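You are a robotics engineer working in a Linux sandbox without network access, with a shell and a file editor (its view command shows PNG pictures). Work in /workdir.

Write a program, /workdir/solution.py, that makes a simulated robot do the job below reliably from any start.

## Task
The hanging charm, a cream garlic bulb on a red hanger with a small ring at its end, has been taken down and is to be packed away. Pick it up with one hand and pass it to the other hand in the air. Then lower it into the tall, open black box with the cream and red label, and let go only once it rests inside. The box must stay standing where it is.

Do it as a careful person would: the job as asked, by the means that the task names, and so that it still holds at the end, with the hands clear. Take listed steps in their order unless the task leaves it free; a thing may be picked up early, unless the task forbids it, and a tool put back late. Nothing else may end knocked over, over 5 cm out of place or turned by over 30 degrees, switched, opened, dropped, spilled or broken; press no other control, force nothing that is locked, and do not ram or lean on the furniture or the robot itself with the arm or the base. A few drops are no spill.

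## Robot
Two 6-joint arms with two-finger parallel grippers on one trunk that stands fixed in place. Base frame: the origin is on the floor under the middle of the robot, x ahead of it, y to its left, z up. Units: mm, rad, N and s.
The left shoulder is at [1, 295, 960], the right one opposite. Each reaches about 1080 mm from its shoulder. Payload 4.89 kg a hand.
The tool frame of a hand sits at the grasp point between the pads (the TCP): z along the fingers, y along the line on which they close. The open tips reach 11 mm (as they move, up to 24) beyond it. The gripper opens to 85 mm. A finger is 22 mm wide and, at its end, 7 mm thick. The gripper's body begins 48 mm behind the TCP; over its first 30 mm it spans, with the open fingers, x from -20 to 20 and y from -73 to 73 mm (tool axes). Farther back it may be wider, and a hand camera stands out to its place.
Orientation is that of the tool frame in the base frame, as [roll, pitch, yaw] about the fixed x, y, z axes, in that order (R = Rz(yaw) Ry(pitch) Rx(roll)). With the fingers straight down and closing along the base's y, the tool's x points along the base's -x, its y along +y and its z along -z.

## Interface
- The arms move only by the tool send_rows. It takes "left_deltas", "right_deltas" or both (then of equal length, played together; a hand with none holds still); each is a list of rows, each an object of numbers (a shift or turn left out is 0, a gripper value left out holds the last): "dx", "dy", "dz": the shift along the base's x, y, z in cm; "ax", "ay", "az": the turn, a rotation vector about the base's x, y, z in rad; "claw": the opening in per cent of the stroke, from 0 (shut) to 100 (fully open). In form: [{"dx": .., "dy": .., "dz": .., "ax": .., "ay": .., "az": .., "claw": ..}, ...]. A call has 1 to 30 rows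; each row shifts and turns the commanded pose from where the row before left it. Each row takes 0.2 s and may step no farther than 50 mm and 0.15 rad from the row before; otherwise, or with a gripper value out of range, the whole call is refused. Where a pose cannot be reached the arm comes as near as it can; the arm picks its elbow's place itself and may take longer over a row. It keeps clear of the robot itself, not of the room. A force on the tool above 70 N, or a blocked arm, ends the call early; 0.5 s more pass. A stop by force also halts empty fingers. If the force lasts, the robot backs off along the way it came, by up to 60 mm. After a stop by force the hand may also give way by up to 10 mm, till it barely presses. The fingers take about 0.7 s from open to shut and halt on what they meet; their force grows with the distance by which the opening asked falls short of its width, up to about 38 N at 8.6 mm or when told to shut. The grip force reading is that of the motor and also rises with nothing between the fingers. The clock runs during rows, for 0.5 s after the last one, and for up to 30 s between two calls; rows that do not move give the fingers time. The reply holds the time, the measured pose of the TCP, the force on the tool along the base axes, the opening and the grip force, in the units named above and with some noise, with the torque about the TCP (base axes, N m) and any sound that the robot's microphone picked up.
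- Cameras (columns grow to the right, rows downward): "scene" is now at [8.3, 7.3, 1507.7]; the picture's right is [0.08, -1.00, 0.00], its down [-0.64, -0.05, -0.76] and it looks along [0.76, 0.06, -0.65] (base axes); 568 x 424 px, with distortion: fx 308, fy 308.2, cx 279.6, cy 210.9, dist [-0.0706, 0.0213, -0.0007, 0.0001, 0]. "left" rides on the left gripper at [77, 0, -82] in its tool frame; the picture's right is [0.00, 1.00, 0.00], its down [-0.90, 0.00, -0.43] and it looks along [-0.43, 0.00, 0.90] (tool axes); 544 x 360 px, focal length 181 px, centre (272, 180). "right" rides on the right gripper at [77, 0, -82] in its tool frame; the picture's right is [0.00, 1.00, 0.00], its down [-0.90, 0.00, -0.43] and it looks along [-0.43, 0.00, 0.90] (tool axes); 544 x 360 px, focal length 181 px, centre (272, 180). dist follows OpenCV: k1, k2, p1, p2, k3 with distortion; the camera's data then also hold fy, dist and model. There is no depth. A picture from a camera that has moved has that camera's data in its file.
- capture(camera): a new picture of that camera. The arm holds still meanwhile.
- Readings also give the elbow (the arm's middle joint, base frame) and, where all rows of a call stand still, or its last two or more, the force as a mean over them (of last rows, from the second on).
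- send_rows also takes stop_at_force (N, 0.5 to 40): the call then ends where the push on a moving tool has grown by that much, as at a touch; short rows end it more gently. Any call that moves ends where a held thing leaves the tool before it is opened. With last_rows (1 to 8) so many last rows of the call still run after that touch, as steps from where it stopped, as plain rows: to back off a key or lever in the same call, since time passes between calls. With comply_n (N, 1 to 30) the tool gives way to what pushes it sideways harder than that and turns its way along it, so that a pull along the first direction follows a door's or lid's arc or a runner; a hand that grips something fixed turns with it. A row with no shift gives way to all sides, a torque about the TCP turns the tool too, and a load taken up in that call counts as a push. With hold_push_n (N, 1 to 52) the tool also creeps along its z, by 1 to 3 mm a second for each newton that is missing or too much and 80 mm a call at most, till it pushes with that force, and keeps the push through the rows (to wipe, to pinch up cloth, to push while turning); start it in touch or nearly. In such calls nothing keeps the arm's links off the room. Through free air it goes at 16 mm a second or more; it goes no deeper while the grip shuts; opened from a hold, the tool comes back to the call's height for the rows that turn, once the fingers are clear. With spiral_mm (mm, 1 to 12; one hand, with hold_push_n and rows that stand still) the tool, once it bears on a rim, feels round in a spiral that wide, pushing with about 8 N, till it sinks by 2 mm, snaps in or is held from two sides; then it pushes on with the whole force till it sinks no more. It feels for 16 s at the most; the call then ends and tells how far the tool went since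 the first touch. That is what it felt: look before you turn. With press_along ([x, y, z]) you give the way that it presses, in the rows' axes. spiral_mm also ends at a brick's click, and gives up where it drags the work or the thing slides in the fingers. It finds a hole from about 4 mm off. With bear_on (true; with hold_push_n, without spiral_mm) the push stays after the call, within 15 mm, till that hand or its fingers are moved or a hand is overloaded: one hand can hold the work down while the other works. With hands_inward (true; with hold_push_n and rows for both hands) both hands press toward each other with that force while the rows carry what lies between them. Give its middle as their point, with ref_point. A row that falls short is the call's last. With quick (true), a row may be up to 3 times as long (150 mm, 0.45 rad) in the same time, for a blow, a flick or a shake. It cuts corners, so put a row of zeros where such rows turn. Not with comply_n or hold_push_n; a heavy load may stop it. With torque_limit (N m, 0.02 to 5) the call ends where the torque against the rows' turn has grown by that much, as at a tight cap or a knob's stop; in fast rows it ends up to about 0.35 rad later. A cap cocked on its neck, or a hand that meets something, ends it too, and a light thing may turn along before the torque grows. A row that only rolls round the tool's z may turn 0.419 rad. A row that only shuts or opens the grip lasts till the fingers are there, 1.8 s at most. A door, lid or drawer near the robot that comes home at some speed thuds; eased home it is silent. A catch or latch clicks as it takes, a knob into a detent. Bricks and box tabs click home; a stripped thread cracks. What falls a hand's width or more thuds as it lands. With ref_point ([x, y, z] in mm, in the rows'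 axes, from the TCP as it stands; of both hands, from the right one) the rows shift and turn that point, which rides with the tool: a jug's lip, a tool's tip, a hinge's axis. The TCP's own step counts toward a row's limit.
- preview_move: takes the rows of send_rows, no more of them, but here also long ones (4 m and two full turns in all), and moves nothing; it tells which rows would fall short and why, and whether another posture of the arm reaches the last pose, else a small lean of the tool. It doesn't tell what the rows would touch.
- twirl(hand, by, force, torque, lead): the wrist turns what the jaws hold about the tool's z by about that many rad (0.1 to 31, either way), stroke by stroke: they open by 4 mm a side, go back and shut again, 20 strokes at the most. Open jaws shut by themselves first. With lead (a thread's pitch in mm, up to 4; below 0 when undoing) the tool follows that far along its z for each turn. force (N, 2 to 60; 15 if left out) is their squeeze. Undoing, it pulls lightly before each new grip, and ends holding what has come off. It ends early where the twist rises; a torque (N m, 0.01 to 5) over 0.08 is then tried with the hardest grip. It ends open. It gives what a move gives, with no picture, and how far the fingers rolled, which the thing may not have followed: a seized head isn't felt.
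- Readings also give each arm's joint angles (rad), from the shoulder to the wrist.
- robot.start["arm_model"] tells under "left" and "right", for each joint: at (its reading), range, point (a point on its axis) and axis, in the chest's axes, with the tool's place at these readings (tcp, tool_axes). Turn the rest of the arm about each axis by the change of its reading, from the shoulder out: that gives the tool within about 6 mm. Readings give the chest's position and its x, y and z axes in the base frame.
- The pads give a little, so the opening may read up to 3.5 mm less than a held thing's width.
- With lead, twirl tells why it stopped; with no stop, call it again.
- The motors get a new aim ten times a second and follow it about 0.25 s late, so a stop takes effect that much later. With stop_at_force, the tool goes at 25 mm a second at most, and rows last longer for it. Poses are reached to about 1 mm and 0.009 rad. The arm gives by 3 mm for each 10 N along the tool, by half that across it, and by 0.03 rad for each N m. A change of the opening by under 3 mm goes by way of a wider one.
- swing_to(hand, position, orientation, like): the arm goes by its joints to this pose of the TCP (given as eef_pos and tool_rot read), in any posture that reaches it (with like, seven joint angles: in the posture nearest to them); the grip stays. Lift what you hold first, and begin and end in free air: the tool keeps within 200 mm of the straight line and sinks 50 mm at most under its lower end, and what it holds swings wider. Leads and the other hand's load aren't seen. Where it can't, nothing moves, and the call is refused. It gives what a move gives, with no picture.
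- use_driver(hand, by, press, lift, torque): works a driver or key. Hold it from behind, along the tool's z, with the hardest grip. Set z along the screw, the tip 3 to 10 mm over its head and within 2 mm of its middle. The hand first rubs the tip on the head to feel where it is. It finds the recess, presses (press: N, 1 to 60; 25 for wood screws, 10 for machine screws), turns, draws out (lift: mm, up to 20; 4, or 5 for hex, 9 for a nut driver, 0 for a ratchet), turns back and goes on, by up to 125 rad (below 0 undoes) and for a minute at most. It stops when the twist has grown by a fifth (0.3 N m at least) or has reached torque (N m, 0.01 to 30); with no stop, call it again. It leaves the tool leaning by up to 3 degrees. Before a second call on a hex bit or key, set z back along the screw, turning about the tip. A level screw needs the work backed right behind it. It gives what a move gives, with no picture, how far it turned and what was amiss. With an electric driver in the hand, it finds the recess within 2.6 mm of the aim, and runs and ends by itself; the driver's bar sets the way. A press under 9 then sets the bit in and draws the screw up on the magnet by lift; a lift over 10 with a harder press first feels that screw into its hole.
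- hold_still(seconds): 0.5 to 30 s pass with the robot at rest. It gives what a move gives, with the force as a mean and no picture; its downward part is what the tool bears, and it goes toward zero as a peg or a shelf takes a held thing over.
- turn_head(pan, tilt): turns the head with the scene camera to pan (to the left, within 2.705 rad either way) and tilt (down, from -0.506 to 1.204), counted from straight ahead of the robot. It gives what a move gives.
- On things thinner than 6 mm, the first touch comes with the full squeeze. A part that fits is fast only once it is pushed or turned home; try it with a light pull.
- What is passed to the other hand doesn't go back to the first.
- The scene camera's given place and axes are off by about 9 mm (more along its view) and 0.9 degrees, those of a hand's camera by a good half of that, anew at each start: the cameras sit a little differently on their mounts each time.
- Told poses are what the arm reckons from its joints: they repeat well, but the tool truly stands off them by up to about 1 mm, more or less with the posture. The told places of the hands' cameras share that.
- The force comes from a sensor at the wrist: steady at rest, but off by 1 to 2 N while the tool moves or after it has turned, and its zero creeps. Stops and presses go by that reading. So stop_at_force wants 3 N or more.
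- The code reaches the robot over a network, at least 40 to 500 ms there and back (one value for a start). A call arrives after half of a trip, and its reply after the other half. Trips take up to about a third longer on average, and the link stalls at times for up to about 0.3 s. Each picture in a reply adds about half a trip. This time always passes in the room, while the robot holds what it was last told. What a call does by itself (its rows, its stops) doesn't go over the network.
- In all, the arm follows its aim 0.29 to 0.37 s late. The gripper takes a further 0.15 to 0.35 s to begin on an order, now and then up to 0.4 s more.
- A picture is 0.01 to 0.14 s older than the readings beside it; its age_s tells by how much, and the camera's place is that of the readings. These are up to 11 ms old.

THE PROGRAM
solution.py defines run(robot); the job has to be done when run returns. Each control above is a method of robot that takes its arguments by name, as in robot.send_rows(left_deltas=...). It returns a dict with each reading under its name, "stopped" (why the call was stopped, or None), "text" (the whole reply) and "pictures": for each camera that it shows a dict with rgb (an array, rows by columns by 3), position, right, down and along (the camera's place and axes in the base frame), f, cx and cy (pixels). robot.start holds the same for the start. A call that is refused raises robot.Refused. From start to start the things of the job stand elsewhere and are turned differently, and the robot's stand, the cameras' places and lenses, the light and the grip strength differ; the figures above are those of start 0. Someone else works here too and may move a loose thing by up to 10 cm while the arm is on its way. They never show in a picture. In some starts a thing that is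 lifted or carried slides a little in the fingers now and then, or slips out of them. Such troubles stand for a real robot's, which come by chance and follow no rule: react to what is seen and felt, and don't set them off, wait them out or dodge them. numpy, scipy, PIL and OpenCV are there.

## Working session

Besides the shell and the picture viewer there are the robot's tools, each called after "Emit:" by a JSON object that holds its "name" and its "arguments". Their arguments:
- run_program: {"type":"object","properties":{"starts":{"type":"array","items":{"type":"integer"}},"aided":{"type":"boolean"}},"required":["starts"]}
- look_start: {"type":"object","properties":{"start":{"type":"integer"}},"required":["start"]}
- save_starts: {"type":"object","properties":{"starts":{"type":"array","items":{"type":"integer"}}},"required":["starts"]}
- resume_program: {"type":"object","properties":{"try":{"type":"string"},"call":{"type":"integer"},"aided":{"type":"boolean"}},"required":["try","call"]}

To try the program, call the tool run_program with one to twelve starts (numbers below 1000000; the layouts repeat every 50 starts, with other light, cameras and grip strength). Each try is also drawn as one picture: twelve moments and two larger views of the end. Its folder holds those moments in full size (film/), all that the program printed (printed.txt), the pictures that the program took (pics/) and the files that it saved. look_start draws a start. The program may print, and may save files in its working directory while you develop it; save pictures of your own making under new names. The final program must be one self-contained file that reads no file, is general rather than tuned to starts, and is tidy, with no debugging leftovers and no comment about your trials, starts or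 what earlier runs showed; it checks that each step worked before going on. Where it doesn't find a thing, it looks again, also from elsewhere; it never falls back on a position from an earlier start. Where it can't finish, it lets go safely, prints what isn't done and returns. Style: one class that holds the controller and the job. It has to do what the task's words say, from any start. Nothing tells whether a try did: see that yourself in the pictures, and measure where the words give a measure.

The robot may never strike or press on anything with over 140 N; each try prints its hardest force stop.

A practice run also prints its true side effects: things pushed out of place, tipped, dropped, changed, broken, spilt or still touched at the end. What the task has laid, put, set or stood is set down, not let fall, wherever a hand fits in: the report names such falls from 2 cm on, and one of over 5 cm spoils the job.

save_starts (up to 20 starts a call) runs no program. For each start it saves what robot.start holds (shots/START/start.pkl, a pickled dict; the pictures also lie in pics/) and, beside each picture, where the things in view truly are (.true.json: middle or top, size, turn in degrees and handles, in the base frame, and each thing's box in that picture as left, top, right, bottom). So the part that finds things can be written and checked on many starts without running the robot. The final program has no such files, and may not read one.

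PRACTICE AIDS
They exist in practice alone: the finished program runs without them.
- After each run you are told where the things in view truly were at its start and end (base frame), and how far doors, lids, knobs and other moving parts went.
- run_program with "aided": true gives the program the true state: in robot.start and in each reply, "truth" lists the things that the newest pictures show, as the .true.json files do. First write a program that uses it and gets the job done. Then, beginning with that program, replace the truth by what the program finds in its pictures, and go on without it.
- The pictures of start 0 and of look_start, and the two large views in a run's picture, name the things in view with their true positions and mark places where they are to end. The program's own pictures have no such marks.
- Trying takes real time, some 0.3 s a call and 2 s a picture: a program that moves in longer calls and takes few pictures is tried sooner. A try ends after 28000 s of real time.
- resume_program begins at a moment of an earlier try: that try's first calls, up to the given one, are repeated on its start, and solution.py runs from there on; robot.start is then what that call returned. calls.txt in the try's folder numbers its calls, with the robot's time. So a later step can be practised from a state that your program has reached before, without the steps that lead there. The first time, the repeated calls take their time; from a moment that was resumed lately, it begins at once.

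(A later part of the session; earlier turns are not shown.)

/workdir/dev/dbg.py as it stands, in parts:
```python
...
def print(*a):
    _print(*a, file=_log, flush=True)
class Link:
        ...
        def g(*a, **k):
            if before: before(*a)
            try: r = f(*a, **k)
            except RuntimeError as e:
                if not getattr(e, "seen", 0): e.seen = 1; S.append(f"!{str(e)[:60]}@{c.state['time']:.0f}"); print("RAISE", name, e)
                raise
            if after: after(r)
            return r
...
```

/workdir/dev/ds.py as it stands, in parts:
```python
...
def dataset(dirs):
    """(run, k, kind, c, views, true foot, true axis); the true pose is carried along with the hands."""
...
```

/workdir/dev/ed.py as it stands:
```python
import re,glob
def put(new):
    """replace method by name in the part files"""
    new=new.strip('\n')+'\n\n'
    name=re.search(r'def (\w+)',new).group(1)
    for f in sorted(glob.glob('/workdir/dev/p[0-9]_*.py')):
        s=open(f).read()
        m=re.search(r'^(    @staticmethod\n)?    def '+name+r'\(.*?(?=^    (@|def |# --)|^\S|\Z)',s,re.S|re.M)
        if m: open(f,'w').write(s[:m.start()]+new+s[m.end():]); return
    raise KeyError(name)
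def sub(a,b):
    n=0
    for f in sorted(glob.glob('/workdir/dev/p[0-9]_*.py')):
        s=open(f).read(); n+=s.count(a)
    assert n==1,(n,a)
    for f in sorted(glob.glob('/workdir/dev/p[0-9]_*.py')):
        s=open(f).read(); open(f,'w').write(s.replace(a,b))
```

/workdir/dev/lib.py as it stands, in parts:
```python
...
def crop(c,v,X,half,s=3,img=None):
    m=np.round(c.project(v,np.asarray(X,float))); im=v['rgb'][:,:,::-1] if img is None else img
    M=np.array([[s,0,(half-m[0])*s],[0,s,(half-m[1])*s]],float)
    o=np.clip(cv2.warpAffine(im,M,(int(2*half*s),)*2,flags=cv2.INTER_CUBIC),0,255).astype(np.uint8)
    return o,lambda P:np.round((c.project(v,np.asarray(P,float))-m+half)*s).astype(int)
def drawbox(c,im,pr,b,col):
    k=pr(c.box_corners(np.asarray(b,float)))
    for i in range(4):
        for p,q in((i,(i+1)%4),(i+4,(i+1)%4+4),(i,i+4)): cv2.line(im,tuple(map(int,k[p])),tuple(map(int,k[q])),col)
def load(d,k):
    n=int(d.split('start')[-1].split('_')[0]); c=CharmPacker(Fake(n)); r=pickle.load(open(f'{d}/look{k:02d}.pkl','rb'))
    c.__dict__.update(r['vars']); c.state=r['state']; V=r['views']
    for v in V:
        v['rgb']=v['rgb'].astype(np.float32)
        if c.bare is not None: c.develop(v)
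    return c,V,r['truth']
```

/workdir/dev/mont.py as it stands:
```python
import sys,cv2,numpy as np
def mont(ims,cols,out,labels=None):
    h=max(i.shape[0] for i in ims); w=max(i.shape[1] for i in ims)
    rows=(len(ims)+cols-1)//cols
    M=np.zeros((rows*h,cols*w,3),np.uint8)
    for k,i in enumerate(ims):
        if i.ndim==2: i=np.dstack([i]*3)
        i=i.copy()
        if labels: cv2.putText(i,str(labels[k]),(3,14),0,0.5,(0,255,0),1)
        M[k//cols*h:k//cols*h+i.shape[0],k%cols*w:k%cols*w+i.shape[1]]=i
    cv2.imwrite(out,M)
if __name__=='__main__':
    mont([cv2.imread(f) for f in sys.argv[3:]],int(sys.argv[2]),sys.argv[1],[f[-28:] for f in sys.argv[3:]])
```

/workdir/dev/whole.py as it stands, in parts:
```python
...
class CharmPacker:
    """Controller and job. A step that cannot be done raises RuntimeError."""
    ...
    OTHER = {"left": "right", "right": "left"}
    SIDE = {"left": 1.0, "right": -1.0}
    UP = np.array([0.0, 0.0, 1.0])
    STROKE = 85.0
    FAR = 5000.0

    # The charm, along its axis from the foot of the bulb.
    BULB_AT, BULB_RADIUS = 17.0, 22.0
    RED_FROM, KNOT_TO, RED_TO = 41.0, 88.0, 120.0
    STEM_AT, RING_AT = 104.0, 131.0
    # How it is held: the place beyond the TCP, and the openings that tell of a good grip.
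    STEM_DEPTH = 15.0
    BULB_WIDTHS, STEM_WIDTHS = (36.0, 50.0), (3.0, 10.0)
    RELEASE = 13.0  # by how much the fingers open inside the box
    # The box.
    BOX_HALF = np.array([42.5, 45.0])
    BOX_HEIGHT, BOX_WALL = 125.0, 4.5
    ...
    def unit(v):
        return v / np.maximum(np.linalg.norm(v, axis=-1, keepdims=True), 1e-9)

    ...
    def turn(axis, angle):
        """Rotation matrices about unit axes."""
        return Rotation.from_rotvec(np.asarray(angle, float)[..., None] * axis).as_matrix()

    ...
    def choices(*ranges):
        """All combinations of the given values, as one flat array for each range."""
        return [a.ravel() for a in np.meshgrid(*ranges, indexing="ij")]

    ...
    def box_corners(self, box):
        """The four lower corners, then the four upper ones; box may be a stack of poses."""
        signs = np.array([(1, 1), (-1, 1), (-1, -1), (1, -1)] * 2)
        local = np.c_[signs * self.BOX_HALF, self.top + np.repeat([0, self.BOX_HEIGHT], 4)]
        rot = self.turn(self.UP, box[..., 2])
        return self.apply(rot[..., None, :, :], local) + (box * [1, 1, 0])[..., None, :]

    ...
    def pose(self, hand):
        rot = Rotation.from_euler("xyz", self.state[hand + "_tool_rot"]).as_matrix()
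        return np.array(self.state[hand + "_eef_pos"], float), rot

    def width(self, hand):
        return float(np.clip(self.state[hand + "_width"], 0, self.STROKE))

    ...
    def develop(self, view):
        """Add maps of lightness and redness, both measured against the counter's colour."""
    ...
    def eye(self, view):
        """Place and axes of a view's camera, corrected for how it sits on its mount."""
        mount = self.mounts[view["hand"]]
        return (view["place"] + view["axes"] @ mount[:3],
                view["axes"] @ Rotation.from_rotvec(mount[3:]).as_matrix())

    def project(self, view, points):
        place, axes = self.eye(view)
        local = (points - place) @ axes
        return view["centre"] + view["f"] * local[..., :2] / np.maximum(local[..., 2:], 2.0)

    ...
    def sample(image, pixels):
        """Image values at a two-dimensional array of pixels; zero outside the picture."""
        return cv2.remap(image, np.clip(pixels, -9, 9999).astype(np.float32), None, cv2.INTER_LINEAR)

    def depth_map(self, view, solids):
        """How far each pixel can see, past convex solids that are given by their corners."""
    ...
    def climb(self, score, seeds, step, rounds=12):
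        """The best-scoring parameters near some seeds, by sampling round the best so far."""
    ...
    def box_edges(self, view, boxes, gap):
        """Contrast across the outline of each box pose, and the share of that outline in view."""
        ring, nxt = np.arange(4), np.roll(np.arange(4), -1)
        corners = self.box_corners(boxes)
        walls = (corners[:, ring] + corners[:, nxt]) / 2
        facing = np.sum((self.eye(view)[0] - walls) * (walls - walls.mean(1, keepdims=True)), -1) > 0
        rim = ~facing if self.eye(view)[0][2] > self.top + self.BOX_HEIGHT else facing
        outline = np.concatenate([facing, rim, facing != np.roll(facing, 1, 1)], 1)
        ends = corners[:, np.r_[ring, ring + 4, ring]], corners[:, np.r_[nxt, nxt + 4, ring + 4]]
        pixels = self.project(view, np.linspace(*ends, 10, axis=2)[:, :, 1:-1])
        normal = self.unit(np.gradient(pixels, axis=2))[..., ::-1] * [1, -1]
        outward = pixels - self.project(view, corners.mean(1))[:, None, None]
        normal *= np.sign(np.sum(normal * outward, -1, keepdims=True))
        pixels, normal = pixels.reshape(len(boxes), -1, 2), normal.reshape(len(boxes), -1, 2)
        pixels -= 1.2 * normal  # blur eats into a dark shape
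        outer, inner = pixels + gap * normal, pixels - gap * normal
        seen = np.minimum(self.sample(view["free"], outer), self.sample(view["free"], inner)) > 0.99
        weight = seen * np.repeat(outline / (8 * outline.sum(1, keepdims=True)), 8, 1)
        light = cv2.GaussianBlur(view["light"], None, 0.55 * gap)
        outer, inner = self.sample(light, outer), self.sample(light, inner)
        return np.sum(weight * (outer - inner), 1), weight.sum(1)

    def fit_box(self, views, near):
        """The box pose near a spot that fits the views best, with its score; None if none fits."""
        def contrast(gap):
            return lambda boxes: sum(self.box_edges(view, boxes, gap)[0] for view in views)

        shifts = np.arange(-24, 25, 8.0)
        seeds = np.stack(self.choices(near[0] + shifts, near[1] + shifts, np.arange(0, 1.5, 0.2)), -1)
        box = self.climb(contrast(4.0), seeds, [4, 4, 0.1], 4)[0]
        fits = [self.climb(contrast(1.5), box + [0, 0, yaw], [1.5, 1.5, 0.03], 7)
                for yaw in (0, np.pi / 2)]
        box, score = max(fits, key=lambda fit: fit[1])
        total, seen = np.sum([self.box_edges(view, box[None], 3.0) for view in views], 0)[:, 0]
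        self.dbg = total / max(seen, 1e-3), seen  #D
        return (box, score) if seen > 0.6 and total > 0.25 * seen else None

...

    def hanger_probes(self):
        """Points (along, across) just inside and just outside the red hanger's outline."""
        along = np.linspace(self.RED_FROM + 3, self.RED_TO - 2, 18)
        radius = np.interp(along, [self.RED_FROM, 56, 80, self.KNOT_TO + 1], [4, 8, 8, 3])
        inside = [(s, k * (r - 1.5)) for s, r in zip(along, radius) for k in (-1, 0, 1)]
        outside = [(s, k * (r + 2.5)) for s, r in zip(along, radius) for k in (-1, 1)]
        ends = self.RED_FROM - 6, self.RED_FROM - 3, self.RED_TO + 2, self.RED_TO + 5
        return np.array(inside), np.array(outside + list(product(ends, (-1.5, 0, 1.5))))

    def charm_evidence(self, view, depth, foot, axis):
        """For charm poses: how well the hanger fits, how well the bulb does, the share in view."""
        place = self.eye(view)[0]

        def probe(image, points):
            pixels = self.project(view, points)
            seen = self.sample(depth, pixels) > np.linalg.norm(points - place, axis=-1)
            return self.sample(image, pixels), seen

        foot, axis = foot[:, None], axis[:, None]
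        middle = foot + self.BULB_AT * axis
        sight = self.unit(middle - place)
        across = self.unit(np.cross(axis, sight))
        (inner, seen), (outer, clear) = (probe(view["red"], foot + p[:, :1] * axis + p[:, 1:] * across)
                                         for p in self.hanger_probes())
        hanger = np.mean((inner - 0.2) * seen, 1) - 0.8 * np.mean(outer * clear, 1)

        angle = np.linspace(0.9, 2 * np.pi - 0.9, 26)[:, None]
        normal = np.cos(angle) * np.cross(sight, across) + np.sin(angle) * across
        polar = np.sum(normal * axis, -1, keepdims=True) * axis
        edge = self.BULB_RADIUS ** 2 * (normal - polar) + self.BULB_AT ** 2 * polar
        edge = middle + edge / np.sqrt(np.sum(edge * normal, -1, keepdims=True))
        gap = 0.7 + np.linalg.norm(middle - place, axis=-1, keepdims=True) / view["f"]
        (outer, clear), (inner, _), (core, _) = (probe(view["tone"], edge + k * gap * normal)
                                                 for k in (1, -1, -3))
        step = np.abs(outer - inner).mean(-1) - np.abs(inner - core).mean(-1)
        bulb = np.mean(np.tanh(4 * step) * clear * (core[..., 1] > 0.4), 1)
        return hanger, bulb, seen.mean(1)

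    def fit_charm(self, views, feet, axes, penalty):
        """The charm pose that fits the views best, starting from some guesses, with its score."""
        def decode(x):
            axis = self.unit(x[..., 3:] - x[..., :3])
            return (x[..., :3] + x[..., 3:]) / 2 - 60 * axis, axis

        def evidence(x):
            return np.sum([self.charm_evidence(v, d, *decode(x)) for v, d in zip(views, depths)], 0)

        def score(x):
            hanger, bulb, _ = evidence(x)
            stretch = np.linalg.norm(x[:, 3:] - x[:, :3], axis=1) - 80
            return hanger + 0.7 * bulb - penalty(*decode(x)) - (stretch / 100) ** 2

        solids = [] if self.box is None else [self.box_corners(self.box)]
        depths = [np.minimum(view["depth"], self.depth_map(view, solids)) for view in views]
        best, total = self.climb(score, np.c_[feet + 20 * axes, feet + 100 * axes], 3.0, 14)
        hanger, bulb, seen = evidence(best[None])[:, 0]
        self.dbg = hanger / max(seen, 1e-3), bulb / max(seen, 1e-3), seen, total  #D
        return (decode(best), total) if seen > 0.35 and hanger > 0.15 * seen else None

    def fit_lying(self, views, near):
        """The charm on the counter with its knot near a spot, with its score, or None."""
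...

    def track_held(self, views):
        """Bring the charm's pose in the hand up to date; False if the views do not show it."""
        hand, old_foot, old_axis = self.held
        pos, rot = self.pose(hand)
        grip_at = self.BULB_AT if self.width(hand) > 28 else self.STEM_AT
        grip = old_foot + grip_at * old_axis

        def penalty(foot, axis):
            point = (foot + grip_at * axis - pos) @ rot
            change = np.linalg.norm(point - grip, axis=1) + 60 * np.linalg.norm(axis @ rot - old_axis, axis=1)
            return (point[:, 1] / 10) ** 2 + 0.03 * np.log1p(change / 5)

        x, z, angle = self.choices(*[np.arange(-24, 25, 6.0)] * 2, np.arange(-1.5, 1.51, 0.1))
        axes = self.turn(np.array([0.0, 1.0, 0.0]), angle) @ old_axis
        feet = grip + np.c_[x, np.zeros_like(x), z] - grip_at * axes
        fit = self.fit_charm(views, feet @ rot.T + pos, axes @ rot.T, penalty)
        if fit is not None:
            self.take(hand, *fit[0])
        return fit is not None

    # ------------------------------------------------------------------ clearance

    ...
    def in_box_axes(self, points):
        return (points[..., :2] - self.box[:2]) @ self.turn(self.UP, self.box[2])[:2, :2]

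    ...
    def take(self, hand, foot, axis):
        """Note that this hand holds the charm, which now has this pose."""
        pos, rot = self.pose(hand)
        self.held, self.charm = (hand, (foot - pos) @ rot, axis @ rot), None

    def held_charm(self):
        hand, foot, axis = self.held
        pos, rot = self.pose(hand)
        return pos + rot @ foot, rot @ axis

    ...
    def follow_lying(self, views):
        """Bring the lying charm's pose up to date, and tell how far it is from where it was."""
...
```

View /workdir/view/a.png

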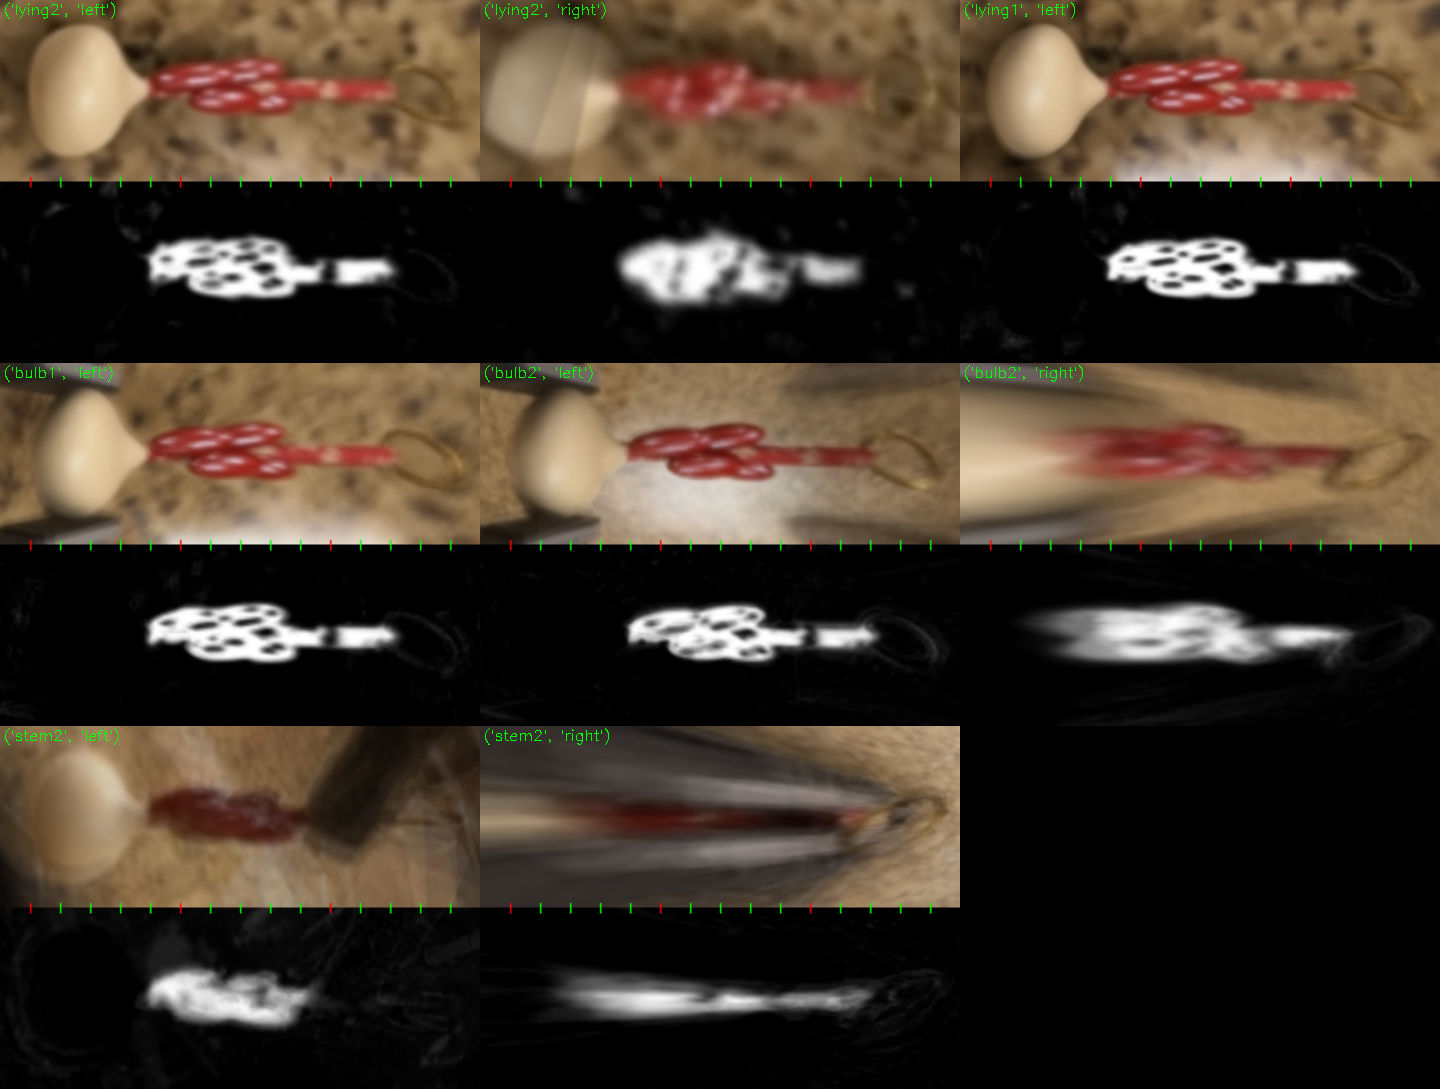

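```bash
cd /workdir/dev && cp -r /workdir/dev /workdir/dev_bak1 && cat > e1.py <<'E'
from ed import *
sub("RED_FROM, KNOT_TO, RED_TO = 41.0, 88.0, 120.0","RED_FROM, KNOT_AT, KNOT_TO, RED_TO = 40.0, 66.0, 88.0, 120.5")
put('''
    def hanger_probes(self):
        """Pairs of points just inside and just outside the red hanger's outline.

        Each is a place on the axis, and a step from there along and across the axis's image.
        """
        pairs = [((s, 0, side * inner), (s, 0, side * outer))
                 for places, inner, outer in (((48, 56, 62, 68, 74, 81), 3.5, 12.5),
                                              ((93, 104, 107, 110, 113, 116), 1.5, 4.8))
                 for s in places for side in (-1, 1)]
        pairs += [((s - 3 * way, way * (3 - gap), across), (s - 3 * way, way * (3 + gap), across))
                  for s, way in ((self.RED_FROM, -1), (self.RED_TO, 1))
                  for gap in (1.5, 2.5, 4) for across in (-1, 1)]
        return np.swapaxes(pairs, 0, 1)
''')
put('''
    def charm_evidence(self, view, depth, foot, axis):
        """For charm poses: how well the hanger fits, how well the bulb does, the share in view."""
        place = self.eye(view)[0]

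        def probe(image, points):
            pixels = self.project(view, points)
            seen = self.sample(depth, pixels) > np.linalg.norm(points - place, axis=-1)
            return self.sample(image, pixels), seen

        def beside(points, along, radius):
            """Whether points show clear of the ball at this place on the axis."""
            miss = np.cross(self.unit(points - place), foot + along * axis - place)
            return np.clip((np.linalg.norm(miss, axis=-1) - radius) / 2, 0, 1)

        def mean(values, weights):
            return np.mean(values * weights, 1) / (0.85 * weights.mean(1) + 0.15)

        foot, axis = foot[:, None], axis[:, None]
        middle = foot + self.BULB_AT * axis
        across = self.unit(np.cross(axis, middle - place))
        onward = np.cross(self.unit(foot + 80 * axis - place), across)
        points = [foot + p[:, :1] * axis + p[:, 1:2] * onward + p[:, 2:] * across
                  for p in self.hanger_probes()]
        (inner, seen), (outer, _) = (probe(view["red"], p) for p in points)
        clear = seen * np.min([beside(points[1], s, 10) for s in (54, 66, 78)], 0)
        hanger = mean(inner - outer, clear)

        angle = np.linspace(0.9, 2 * np.pi - 0.9, 26)[:, None]
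        normal = np.cos(angle) * np.cross(self.unit(middle - place), across) + np.sin(angle) * across
        polar = np.sum(normal * axis, -1, keepdims=True) * axis
        edge = self.BULB_RADIUS ** 2 * (normal - polar) + self.BULB_AT ** 2 * polar
        edge = middle + edge / np.sqrt(np.sum(edge * normal, -1, keepdims=True))
        gap = 0.7 + np.linalg.norm(middle - place, axis=-1, keepdims=True) / view["f"]
        (outer, free), (inner, _), (core, _) = (probe(view["tone"], edge + k * gap * normal)
                                                for k in (1, -1, -3))
        step = np.abs(outer - inner).mean(-1) - np.abs(inner - core).mean(-1)
        return hanger, mean(np.tanh(4 * step) * (core[..., 1] > 0.4), free), clear.mean(1)
''')
put('''
    def fit_charm(self, views, feet, axes, penalty):
        """The charm pose that fits the views best, starting from some guesses, with its score."""
        def decode(x):
            axis = self.unit(x[..., 3:] - x[..., :3])
            return (x[..., :3] + x[..., 3:]) / 2 - 60 * axis, axis

        def evidence(x):
            return np.array([self.charm_evidence(v, d, *decode(x)) for v, d in zip(views, depths)])

        def score(x):
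            hanger, bulb, _ = evidence(x).sum(0)
            stretch = np.linalg.norm(x[:, 3:] - x[:, :3], axis=1) - 80
            return hanger + 0.5 * bulb - penalty(*decode(x)) - (stretch / 100) ** 2

        solids = [] if self.box is None else [self.box_corners(self.box)]
        depths = [np.minimum(view["depth"], self.depth_map(view, solids)) for view in views]
        best, total = self.climb(score, np.c_[feet + 20 * axes, feet + 100 * axes], 3.0, 14)
        hanger, bulb, seen = evidence(best[None])[..., 0].T
        self.dbg = np.r_[hanger, bulb, seen]  #D
        return (decode(best), total) if hanger.max() > 0.35 else None
''')
put('''
    def track_held(self, views):
        """Bring the charm's pose in the hand up to date; False if the views do not show it."""
        hand, old_foot, old_axis = self.held
        pos, rot = self.pose(hand)
        grip_at = self.BULB_AT if self.width(hand) > 28 else self.STEM_AT
        grip = old_foot + grip_at * old_axis

        def penalty(foot, axis):
            point = (foot + grip_at * axis - pos) @ rot
            change = np.sum((point - grip) ** 2 + (60 * (axis @ rot - old_axis)) ** 2, 1)
            return (point[:, 1] / 10) ** 2 + 0.04 * np.log1p(change / 25)

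        x, z, angle = self.choices(*[np.arange(-20, 21, 4.0)] * 2, np.arange(-1.5, 1.51, 0.075))
        axes = self.turn(np.array([0.0, 1.0, 0.0]), angle) @ old_axis
        feet = grip + np.c_[x, np.zeros_like(x), z] - grip_at * axes
        fit = self.fit_charm(views, feet @ rot.T + pos, axes @ rot.T, penalty)
        if fit is not None:
            self.take(hand, *fit[0])
        return fit is not None
''')
E
python3 e1.py; cat > t8.py <<'E'
from ds import *
from multiprocessing import Pool
def job(d):
    cv2.setNumThreads(1); out=[]; first=True; rng=np.random.default_rng(1)
    for d,k,kind,c,V,P,T in dataset([d]):
        t=T.get('garlic charm'); P=(t['centre']-71*P[1],P[1])
        if kind=='bulb2' and first: kind='off2'; first=False
        if kind[:3]=='end': continue
        for pert in (0,1):
            t0=time.time()
            if c.held:
                h=c.held[0]; c.take(h,*P)
                if pert:
                    _,f,a=c.held; s=17 if h=='left' else 104; g=f+s*a+rng.uniform(-7,7,3)*[1,0,1]; a=c.turn(np.array([0,1.,0]),rng.uniform(-.35,.35))@a; c.held=(h,g-s*a,a)
                ok=c.track_held(V); Q=c.held_charm()
            elif pert: continue
            else: c.charm=P; c.follow_lying(V); Q=c.charm; ok=Q is not None; Q=Q or P
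            out.append((kind,pert,d[-7:],k,ok,Q[0]+17*Q[1]-P[0]-17*P[1],Q[0]+104*Q[1]-P[0]-104*P[1],c.dbg,time.time()-t0))
    return out
R=sum(Pool(8).map(job,sorted(glob.glob(sys.argv[1]))),[])
for key in sorted({r[:2] for r in R}):
    r=[x for x in R if x[:2]==key]; B=np.array([x[5] for x in r]); S=np.array([x[6] for x in r]); Dg=np.array([x[7] for x in r])
    print(key,sum(x[4] for x in r),len(r),'bulb',B.mean(0).round(1),np.percentile(np.linalg.norm(B,axis=1),[50,100]).round(1),'stem',S.mean(0).round(1),np.percentile(np.linalg.norm(S,axis=1),[50,100]).round(1),'min',Dg.min(0),'med',np.median(Dg,0),round(r[0][8],1))
E
nproc; OMP_NUM_THREADS=1 python3 t8.py '../runs/007_*'
```

```text
2
('bulb1', 0) 12 12 bulb [  0.    0.  -10.7] [ 6.2 33.3] stem [ 0.3  0.4 -1.1] [2.9 6.2] min [0.77 0.39 1.  ] med [0.8 0.5 1. ] 1.0
('bulb1', 1) 12 12 bulb [ -0.2  -1.1 -23. ] [23.3 38.4] stem [ 0.3 -0.6 -3.8] [4.6 7.5] min [0.76 0.47 1.  ] med [0.79 0.53 1.  ] 1.1
('bulb2', 0) 25 25 bulb [-0.6  1.   0. ] [2.8 6.2] stem [-0.3  1.   1.4] [2.4 4.6] min [0.5  0.6  0.24 0.23 1.   0.71] med [0.76 0.75 0.48 0.42 1.   0.78] 2.1
('bulb2', 1) 25 25 bulb [-0.9  1.  -0.1] [2.8 8.8] stem [-0.3  0.9  1.5] [2.4 4.5] min [0.6  0.59 0.26 0.23 1.   0.7 ] med [0.77 0.74 0.49 0.42 1.   0.77] 2.0
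('in2', 0) 6 7 bulb [20.8 -4.4 -7.8] [45.3 85.9] stem [-1.7  0.5 -9.8] [ 9.9 28. ] min [0.   0.22 0.   0.   0.   0.32] med [0.18 0.55 0.   0.   0.17 0.46] 1.5
('in2', 1) 7 7 bulb [24.1 -5.5 -5.6] [48.  80.7] stem [-2.2 -1.1 -8.7] [13.4 22.2] min [-0.    0.43  0.    0.    0.    0.27] med [0.01 0.54 0.28 0.   0.08 0.46] 1.3
('lying1', 0) 12 12 bulb [0.1 1.6 0.8] [1.9 3.9] stem [-0.3  1.6  1.2] [2.3 4.8] min [0.73 0.55 1.  ] med [0.79 0.75 1.  ] 0.4
('lying2', 0) 12 12 bulb [-0.2  1.3  0.8] [1.7 2.5] stem [-0.6  1.2  0.9] [1.9 3.2] min [0.63 0.56 0.81 0.   1.   0.44] med [0.72 0.63 0.85 0.81 1.   1.  ] 0.8
('off2', 0) 12 12 bulb [-1.6  1.2 -1. ] [3.  6.5] stem [-0.3  0.9  1.4] [2.4 5. ] min [0.65 0.6  0.28 0.38 1.   0.85] med [0.79 0.77 0.39 0.6  1.   0.96] 2.0
('off2', 1) 12 12 bulb [-1.3  1.3 -1.3] [3.2 6.4] stem [-0.1  1.1  1.2] [2.8 5. ] min [0.71 0.53 0.31 0.38 1.   0.84] med [0.78 0.78 0.41 0.59 1.   0.95] 2.0
('stem2', 0) 10 10 bulb [-1.  -0.9 -1.7] [4.2 8.6] stem [-1.   1.4 -1.1] [ 2.8 10. ] min [0.42 0.5  0.67 0.24 0.5  0.53] med [0.6  0.61 0.76 0.53 0.56 0.59] 2.2
('stem2', 1) 10 10 bulb [-1.1 -1.6 -1.8] [4.1 9. ] stem [-1.   1.7 -1.2] [ 4.1 10. ] min [0.42 0.54 0.62 0.38 0.5  0.5 ] med [0.61 0.61 0.73 0.53 0.56 0.6 ] 2.1
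```

```bash
cd /workdir/dev && cat > t9.py <<'E'
from lib import *
ims=[];L=[]
for r in range(1,9):
    c0,_,_=load(f'../runs/007_start{r}',4)
    c,V,T=load(f'../runs/007_start{r}',2); c.mounts=c0.mounts
    for v in V:
        pos,rot,w=v['hands'][v['hand']]
        y=w/2+7.5; z=np.sqrt(57.5**2-(y-13.2)**2)-77.5+45.2
        for s in (-1,1):
            im,pr=crop(c,v,pos+rot@[0,s*(w/2+3),z-5],22,5); im=np.ascontiguousarray((255*(im/255)**0.6).astype(np.uint8))
            for x in (-11,11):
                for yy in (0,7): cv2.circle(im,tuple(map(int,pr(pos+rot@[x,s*(w/2+yy),z]))),2,(0,255,0),-1)
            ims.append(im); L.append(f'{r}{v["hand"][0]}')
print(z)
mont(ims,8,'../view/a.png',L)
E
python3 t9.py
```

```text
11.88155723828666
```

View /workdir/view/a.png

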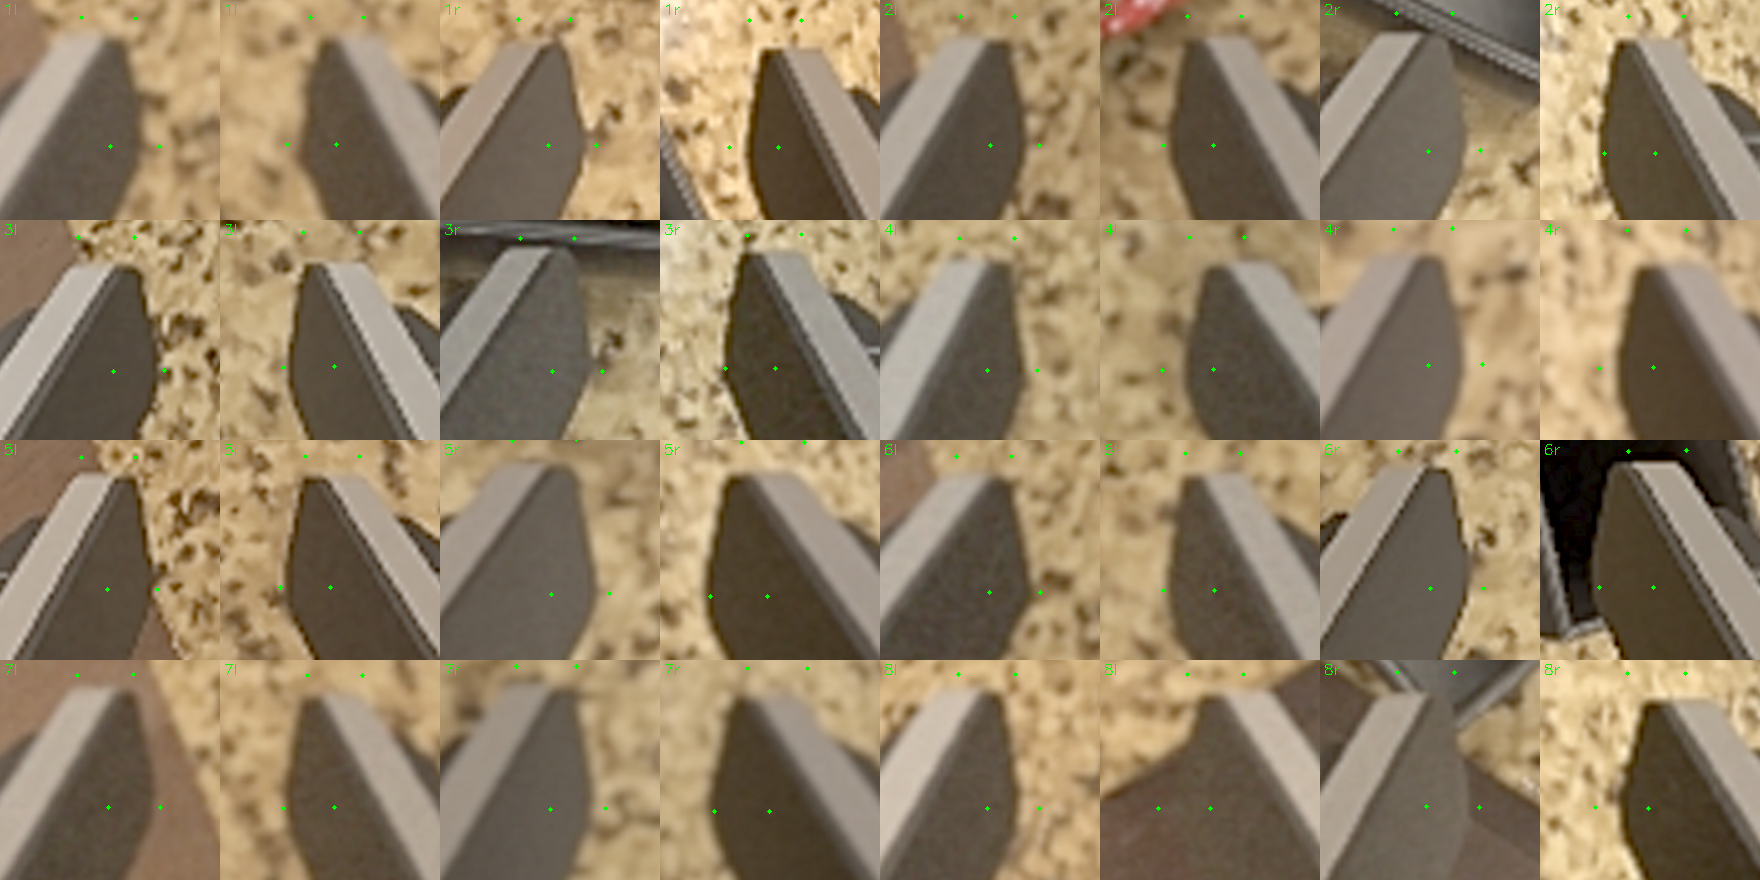

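```bash
cd /workdir/dev && cat > t9.py <<'E'
from lib import *
ims=[];L=[]
for r,ks in ((7,(1,2,3,4)),(5,(1,2,3)),(4,(9,)),(2,(11,12))):
    c0,_,T0=load(f'../runs/007_start{r}',4)
    for k in ks:
        c,V,T=load(f'../runs/007_start{r}',k); t=T0['recipe box']; b=np.r_[t['centre'][:2],np.radians(t['yaw'])]
        for v in V:
            c0.develop(v); im,pr=crop(c0,v,t['centre'],80,2); im=np.ascontiguousarray((255*(im/255)**0.7).astype(np.uint8))
            drawbox(c0,im,pr,b,(0,255,0)); ims.append(im); L.append(f'{r} {k} {v["hand"]} {np.round(c0.box_edges(v,b[None],1.5),2).ravel()}')
mont(ims,5,'../view/a.png',L)
E
python3 t9.py
```

```text
(no output)
```

View /workdir/view/a.png

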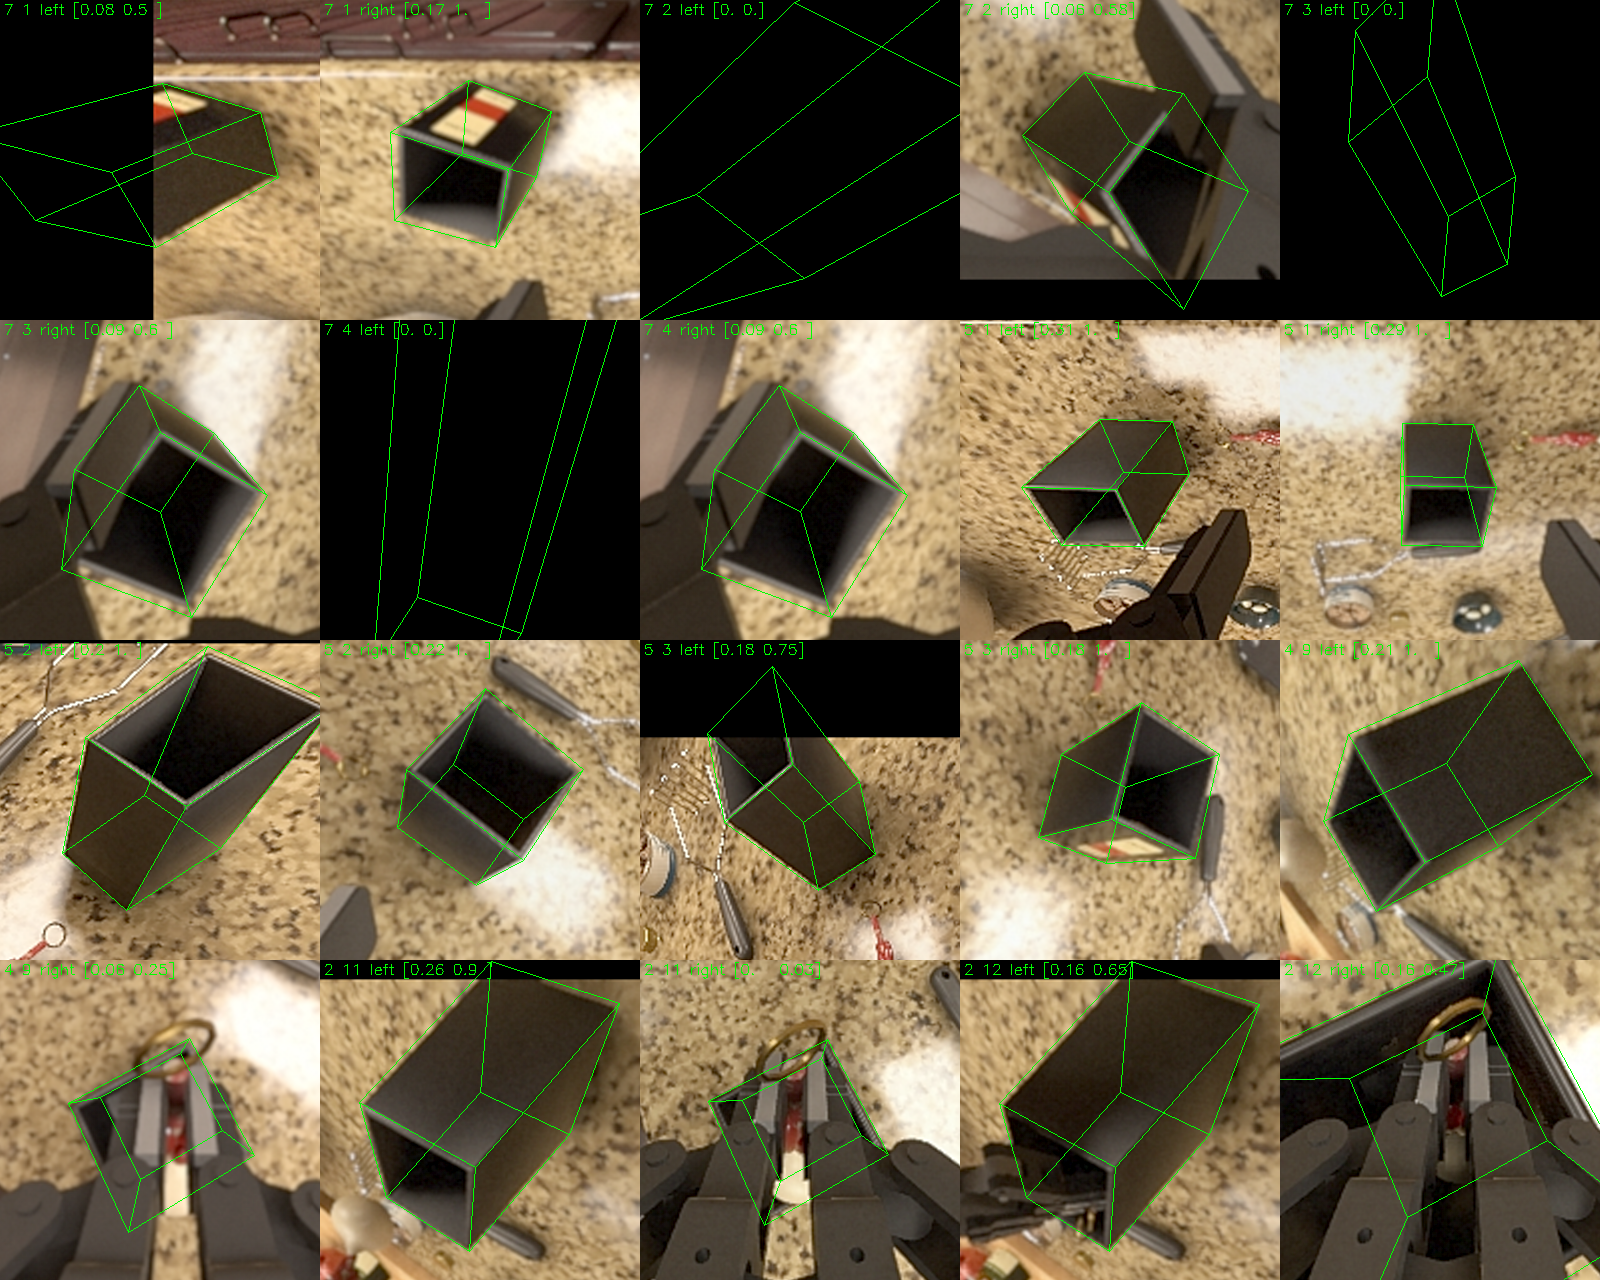

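```bash
cd /workdir/dev && cat > t9.py <<'E'
from lib import *
# measure edge offsets by edge type
rows=[]
for r in range(1,13):
    c0,_,T0=load(f'../runs/007_start{r}',4); t=T0['recipe box'] if 'recipe box' in T0 else None; b=np.r_[t['centre'][:2],np.radians(t['yaw'])]
    if r==1: print(t)
    K=len(glob.glob(f'../runs/007_start{r}/look*.pkl'))
    for k in (1,2,3,K):
        c,V,T=load(f'../runs/007_start{r}',k)
        for v in V:
            c0.develop(v); s=c0; boxes=b[None]
            ring, nxt = np.arange(4), np.roll(np.arange(4), -1)
            corners = s.box_corners(boxes); walls = (corners[:, ring] + corners[:, nxt]) / 2
            facing = np.sum((s.eye(v)[0] - walls) * (walls - walls.mean(1, keepdims=True)), -1) > 0
            outline = np.concatenate([facing, ~facing, facing != np.roll(facing, 1, 1)], 1)[0]
            ends = corners[:, np.r_[ring, ring + 4, ring]], corners[:, np.r_[nxt, nxt + 4, ring + 4]]
            X=np.linspace(*ends, 30, axis=2)[0, :, 3:-3]; px = s.project(v, X)
            n = s.unit(np.gradient(px, axis=1))[..., ::-1] * [1, -1]; n*=np.sign(np.sum(n*(px-s.project(v,corners[0].mean(0))),-1,keepdims=True))
            for e in np.nonzero(outline)[0]:
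                o=np.arange(-7,7.1,0.25); P=px[e][None]+o[:,None,None]*n[e][None]
                if s.sample(v['free'],P).min()<1: continue
                pr=s.sample(cv2.GaussianBlur(v['light'],None,0.8),P).mean(1); g=pr[12:]-pr[:-12]
                if g.max()>0.2: rows.append((e//4,e%4,o[6+g.argmax()],np.linalg.norm(X[e].mean(0)-s.eye(v)[0])/181,r,v['hand']=='left'))
R=np.array(rows)
for ty in range(3):
    m=R[:,0]==ty; A=np.c_[np.ones(m.sum()),1/R[m,3]]; print(ty,m.sum(),R[m,2].mean(),R[m,2].std(),np.linalg.lstsq(A,R[m,2],rcond=None)[0],[round(R[m&(R[:,1]==e),2].mean(),1) for e in range(4)])
print([[round(R[(R[:,4]==r)&(R[:,5]==h),2].mean(),1) for h in (0,1)] for r in range(1,13)])
E
python3 t9.py | sed 's/np.float64//g'
```

```text
{'name': 'recipe box', 'centre': [815.0, -233.0, 1002.0], 'size': [85.0, 90.0, 125.0], 'yaw': -30.0, 'tilt': 0, 'foot_top_z': [940.0, 1065.0]}
0 67 -0.503731343283582 0.9730439020343611 [ 0.45 -2.39] [(-1.0), (-0.3), (-0.4), (-0.4)]
1 135 -2.1 1.5590833014116792 [-1.65 -0.73] [(-2.4), (-2.4), (-1.3), (-2.2)]
2 116 -1.1508620689655173 0.9715119472933158 [-1.72  1.16] [(-1.2), (-1.2), (-1.3), (-1.0)]
[[(-1.4), (-1.5)], [(-1.7), (-1.9)], [(-1.3), (-1.4)], [(-1.1), (-1.5)], [(-1.5), (-1.2)], [(-1.0), (-1.5)], [(-1.6), (-0.2)], [(-0.8), (-1.4)], [(-1.6), (-1.8)], [(-2.3), (-0.8)], [(-1.4), (-1.0)], [(-2.0), (-1.1)]]
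```

```bash
cd /workdir/dev && cat > e1.py <<'E'
from ed import *
sub("        pixels -= 1.2 * normal  # blur eats into a dark shape\n","        pixels -= np.repeat([0.5, 2.0, 1.2], 32)[:, None] * normal  # blur and sheen eat into it\n")
sub("self.climb(contrast(1.5),","self.climb(contrast(self.G),")
E
python3 e1.py; cat > t9.py <<'E'
from lib import *
S=[]
for r in range(1,13):
    d=f'../runs/007_start{r}'; c0,_,T0=load(d,4); t=T0['recipe box']; b=np.r_[t['centre'][:2],np.radians(t['yaw'])]
    K=len(glob.glob(d+'/look*.pkl')); sets={}
    for k in range(1,K+1):
        c,V,T=load(d,k)
        for v in V: c0.develop(v)
        kind='survey' if k<4 else 'above' if c.held and c.held[0]=='right' and c.pose('right')[0][2]>1150 else 'pass' if c.held and c.held[0]=='left' and len(V)==2 else None
        if kind=='survey': sets.setdefault(kind,[]).extend(V)
        elif kind: sets[kind]=V
    sets['all']=sum(sets.values(),[])
    S.append((c0,b,sets))
for G in (1.5,2.5,3.5):
    CharmPacker.G=G
    for kind in ('survey','above','pass','all'):
        E=[]
        for c,b,sets in S:
            if kind in sets:
                f=c.fit_box(sets[kind],b); E.append(np.linalg.norm(f[0][:2]-b[:2]) if f else -1)
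        print(G,kind,np.round(E,1))
E
python3 t9.py
```

```text
1.5 survey [2.1 1.8 2.3 0.5 2.3 2.  6.  0.8 0.9 2.2 0.7 0.7]
1.5 above [ 2.1  3.3  3.   3.4  0.6  2.1 -1.   0.7  0.5  1.8]
1.5 pass [-1.  -1.  -1.   1.4 -1.  -1.  -1.  -1.  -1.  -1.  -1.  -1. ]
1.5 all [2.  2.3 2.4 1.1 2.3 2.  6.1 0.3 0.9 2.4 0.4 0.8]
2.5 survey [1.6 1.8 1.8 0.4 2.6 2.3 7.1 0.8 0.7 2.9 0.5 0.6]
2.5 above [ 3.2  4.4  4.3  3.5  0.5  2.  -1.   0.9  0.8  2. ]
2.5 pass [-1.  -1.  -1.   0.4 -1.  -1.  -1.  -1.  -1.  -1.  -1.  -1. ]
2.5 all [1.7 2.6 2.1 0.6 2.7 1.9 7.1 0.5 0.6 2.2 0.8 1.1]
3.5 survey [1.6 2.2 1.8 0.2 2.9 3.7 8.1 1.  0.2 3.1 0.7 1.1]
3.5 above [4.1 5.3 5.4 3.7 1.6 2.8 6.9 2.2 0.4 1.7]
3.5 pass [-1.  -1.  -1.   2.2 -1.  -1.  -1.  -1.  -1.  -1.  -1.  -1. ]
3.5 all [1.5 2.5 2.  0.6 2.4 2.3 8.  1.6 0.5 2.3 1.3 1.2]
```

```bash
cd /workdir/dev && sed -i '/^for G in/,$d' t9.py && cat >> t9.py <<'E'
CharmPacker.G=1.5
from scipy.optimize import minimize
for c,b,sets in S:
    V=sets['all']; f=c.fit_box(V,b)[0]; c.box=b; e=c.in_box_axes(f)
    def sc(x):
        c.BOX_HALF=x[3:5]; c.BOX_HEIGHT=x[5]
        return -sum(c.box_edges(v,(x[:3]*[1,1,.02]+b)[None],1.5)[0][0] for v in V)
    x0=np.array([0,0,0,42.5,45,125.]); r=minimize(sc,x0,method='Nelder-Mead',options=dict(initial_simplex=np.r_[[x0],x0-2*np.eye(6)],maxfev=400))
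    print(round(np.degrees(b[2])),'err',f[:2]-b[:2],'local',e,round((np.degrees(f[2]-b[2])+45)%180-45,1),'| free',c.in_box_axes(r.x[:2]+b[:2]),r.x[2:],round(c.top,1))
E
python3 t9.py
```

```text
-30 err [-1.1  -1.62] local [-0.14 -1.96] 1.0 | free [ 0.21 -2.14] [  0.65  43.04  45.24 123.93] 940.9
97 err [0.09 2.35] local [ 2.32 -0.37] 0.3 | free [ 0.22 -0.9 ] [  0.54  41.75  45.21 124.66] 940.7
-151 err [0.19 2.4 ] local [-1.33 -2.01] 0.2 | free [-1.13 -1.41] [ -0.12  42.82  45.66 125.49] 939.3
64 err [0.24 0.82] local [0.84 0.14] -0.5 | free [ 0.82 -0.07] [ -0.59  42.02  45.76 124.77] 941.4
-2 err [-1.39  1.59] local [-1.45  1.54] -0.8 | free [-1.2   1.23] [ -0.51  42.65  44.52 123.5 ] 939.5
132 err [-0.69  1.74] local [ 1.76 -0.65] -0.4 | free [ 2.06 -0.44] [ -0.37  42.36  45.02 125.58] 939.7
-113 err [-3.53  4.79] local [-3.03 -5.13] -3.0 | free [-2.78 -4.39] [ -1.15  41.27  45.42 123.66] 939.6
165 err [-0.17  0.01] local [0.17 0.04] -0.2 | free [ 0.56 -0.64] [ -1.18  43.54  45.61 124.91] 941.5
-78 err [0.59 0.54] local [-0.4   0.69] 1.7 | free [ 1.37 -0.48] [  0.25  42.16  46.48 125.05] 940.2
156 err [-0.6   1.98] local [ 1.36 -1.57] 0.4 | free [ 1.27 -2.08] [ -0.8   42.35  44.28 124.2 ] 941.1
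-76 err [-0.29  0.02] local [-0.09 -0.28] 0.1 | free [-0.76 -0.67] [ -0.41  42.33  44.94 125.67] 940.6
-180 err [-0.86  0.36] local [ 0.86 -0.36] -0.4 | free [ 0.81 -0.06] [ -0.49  42.53  45.89 125.1 ] 939.9
```

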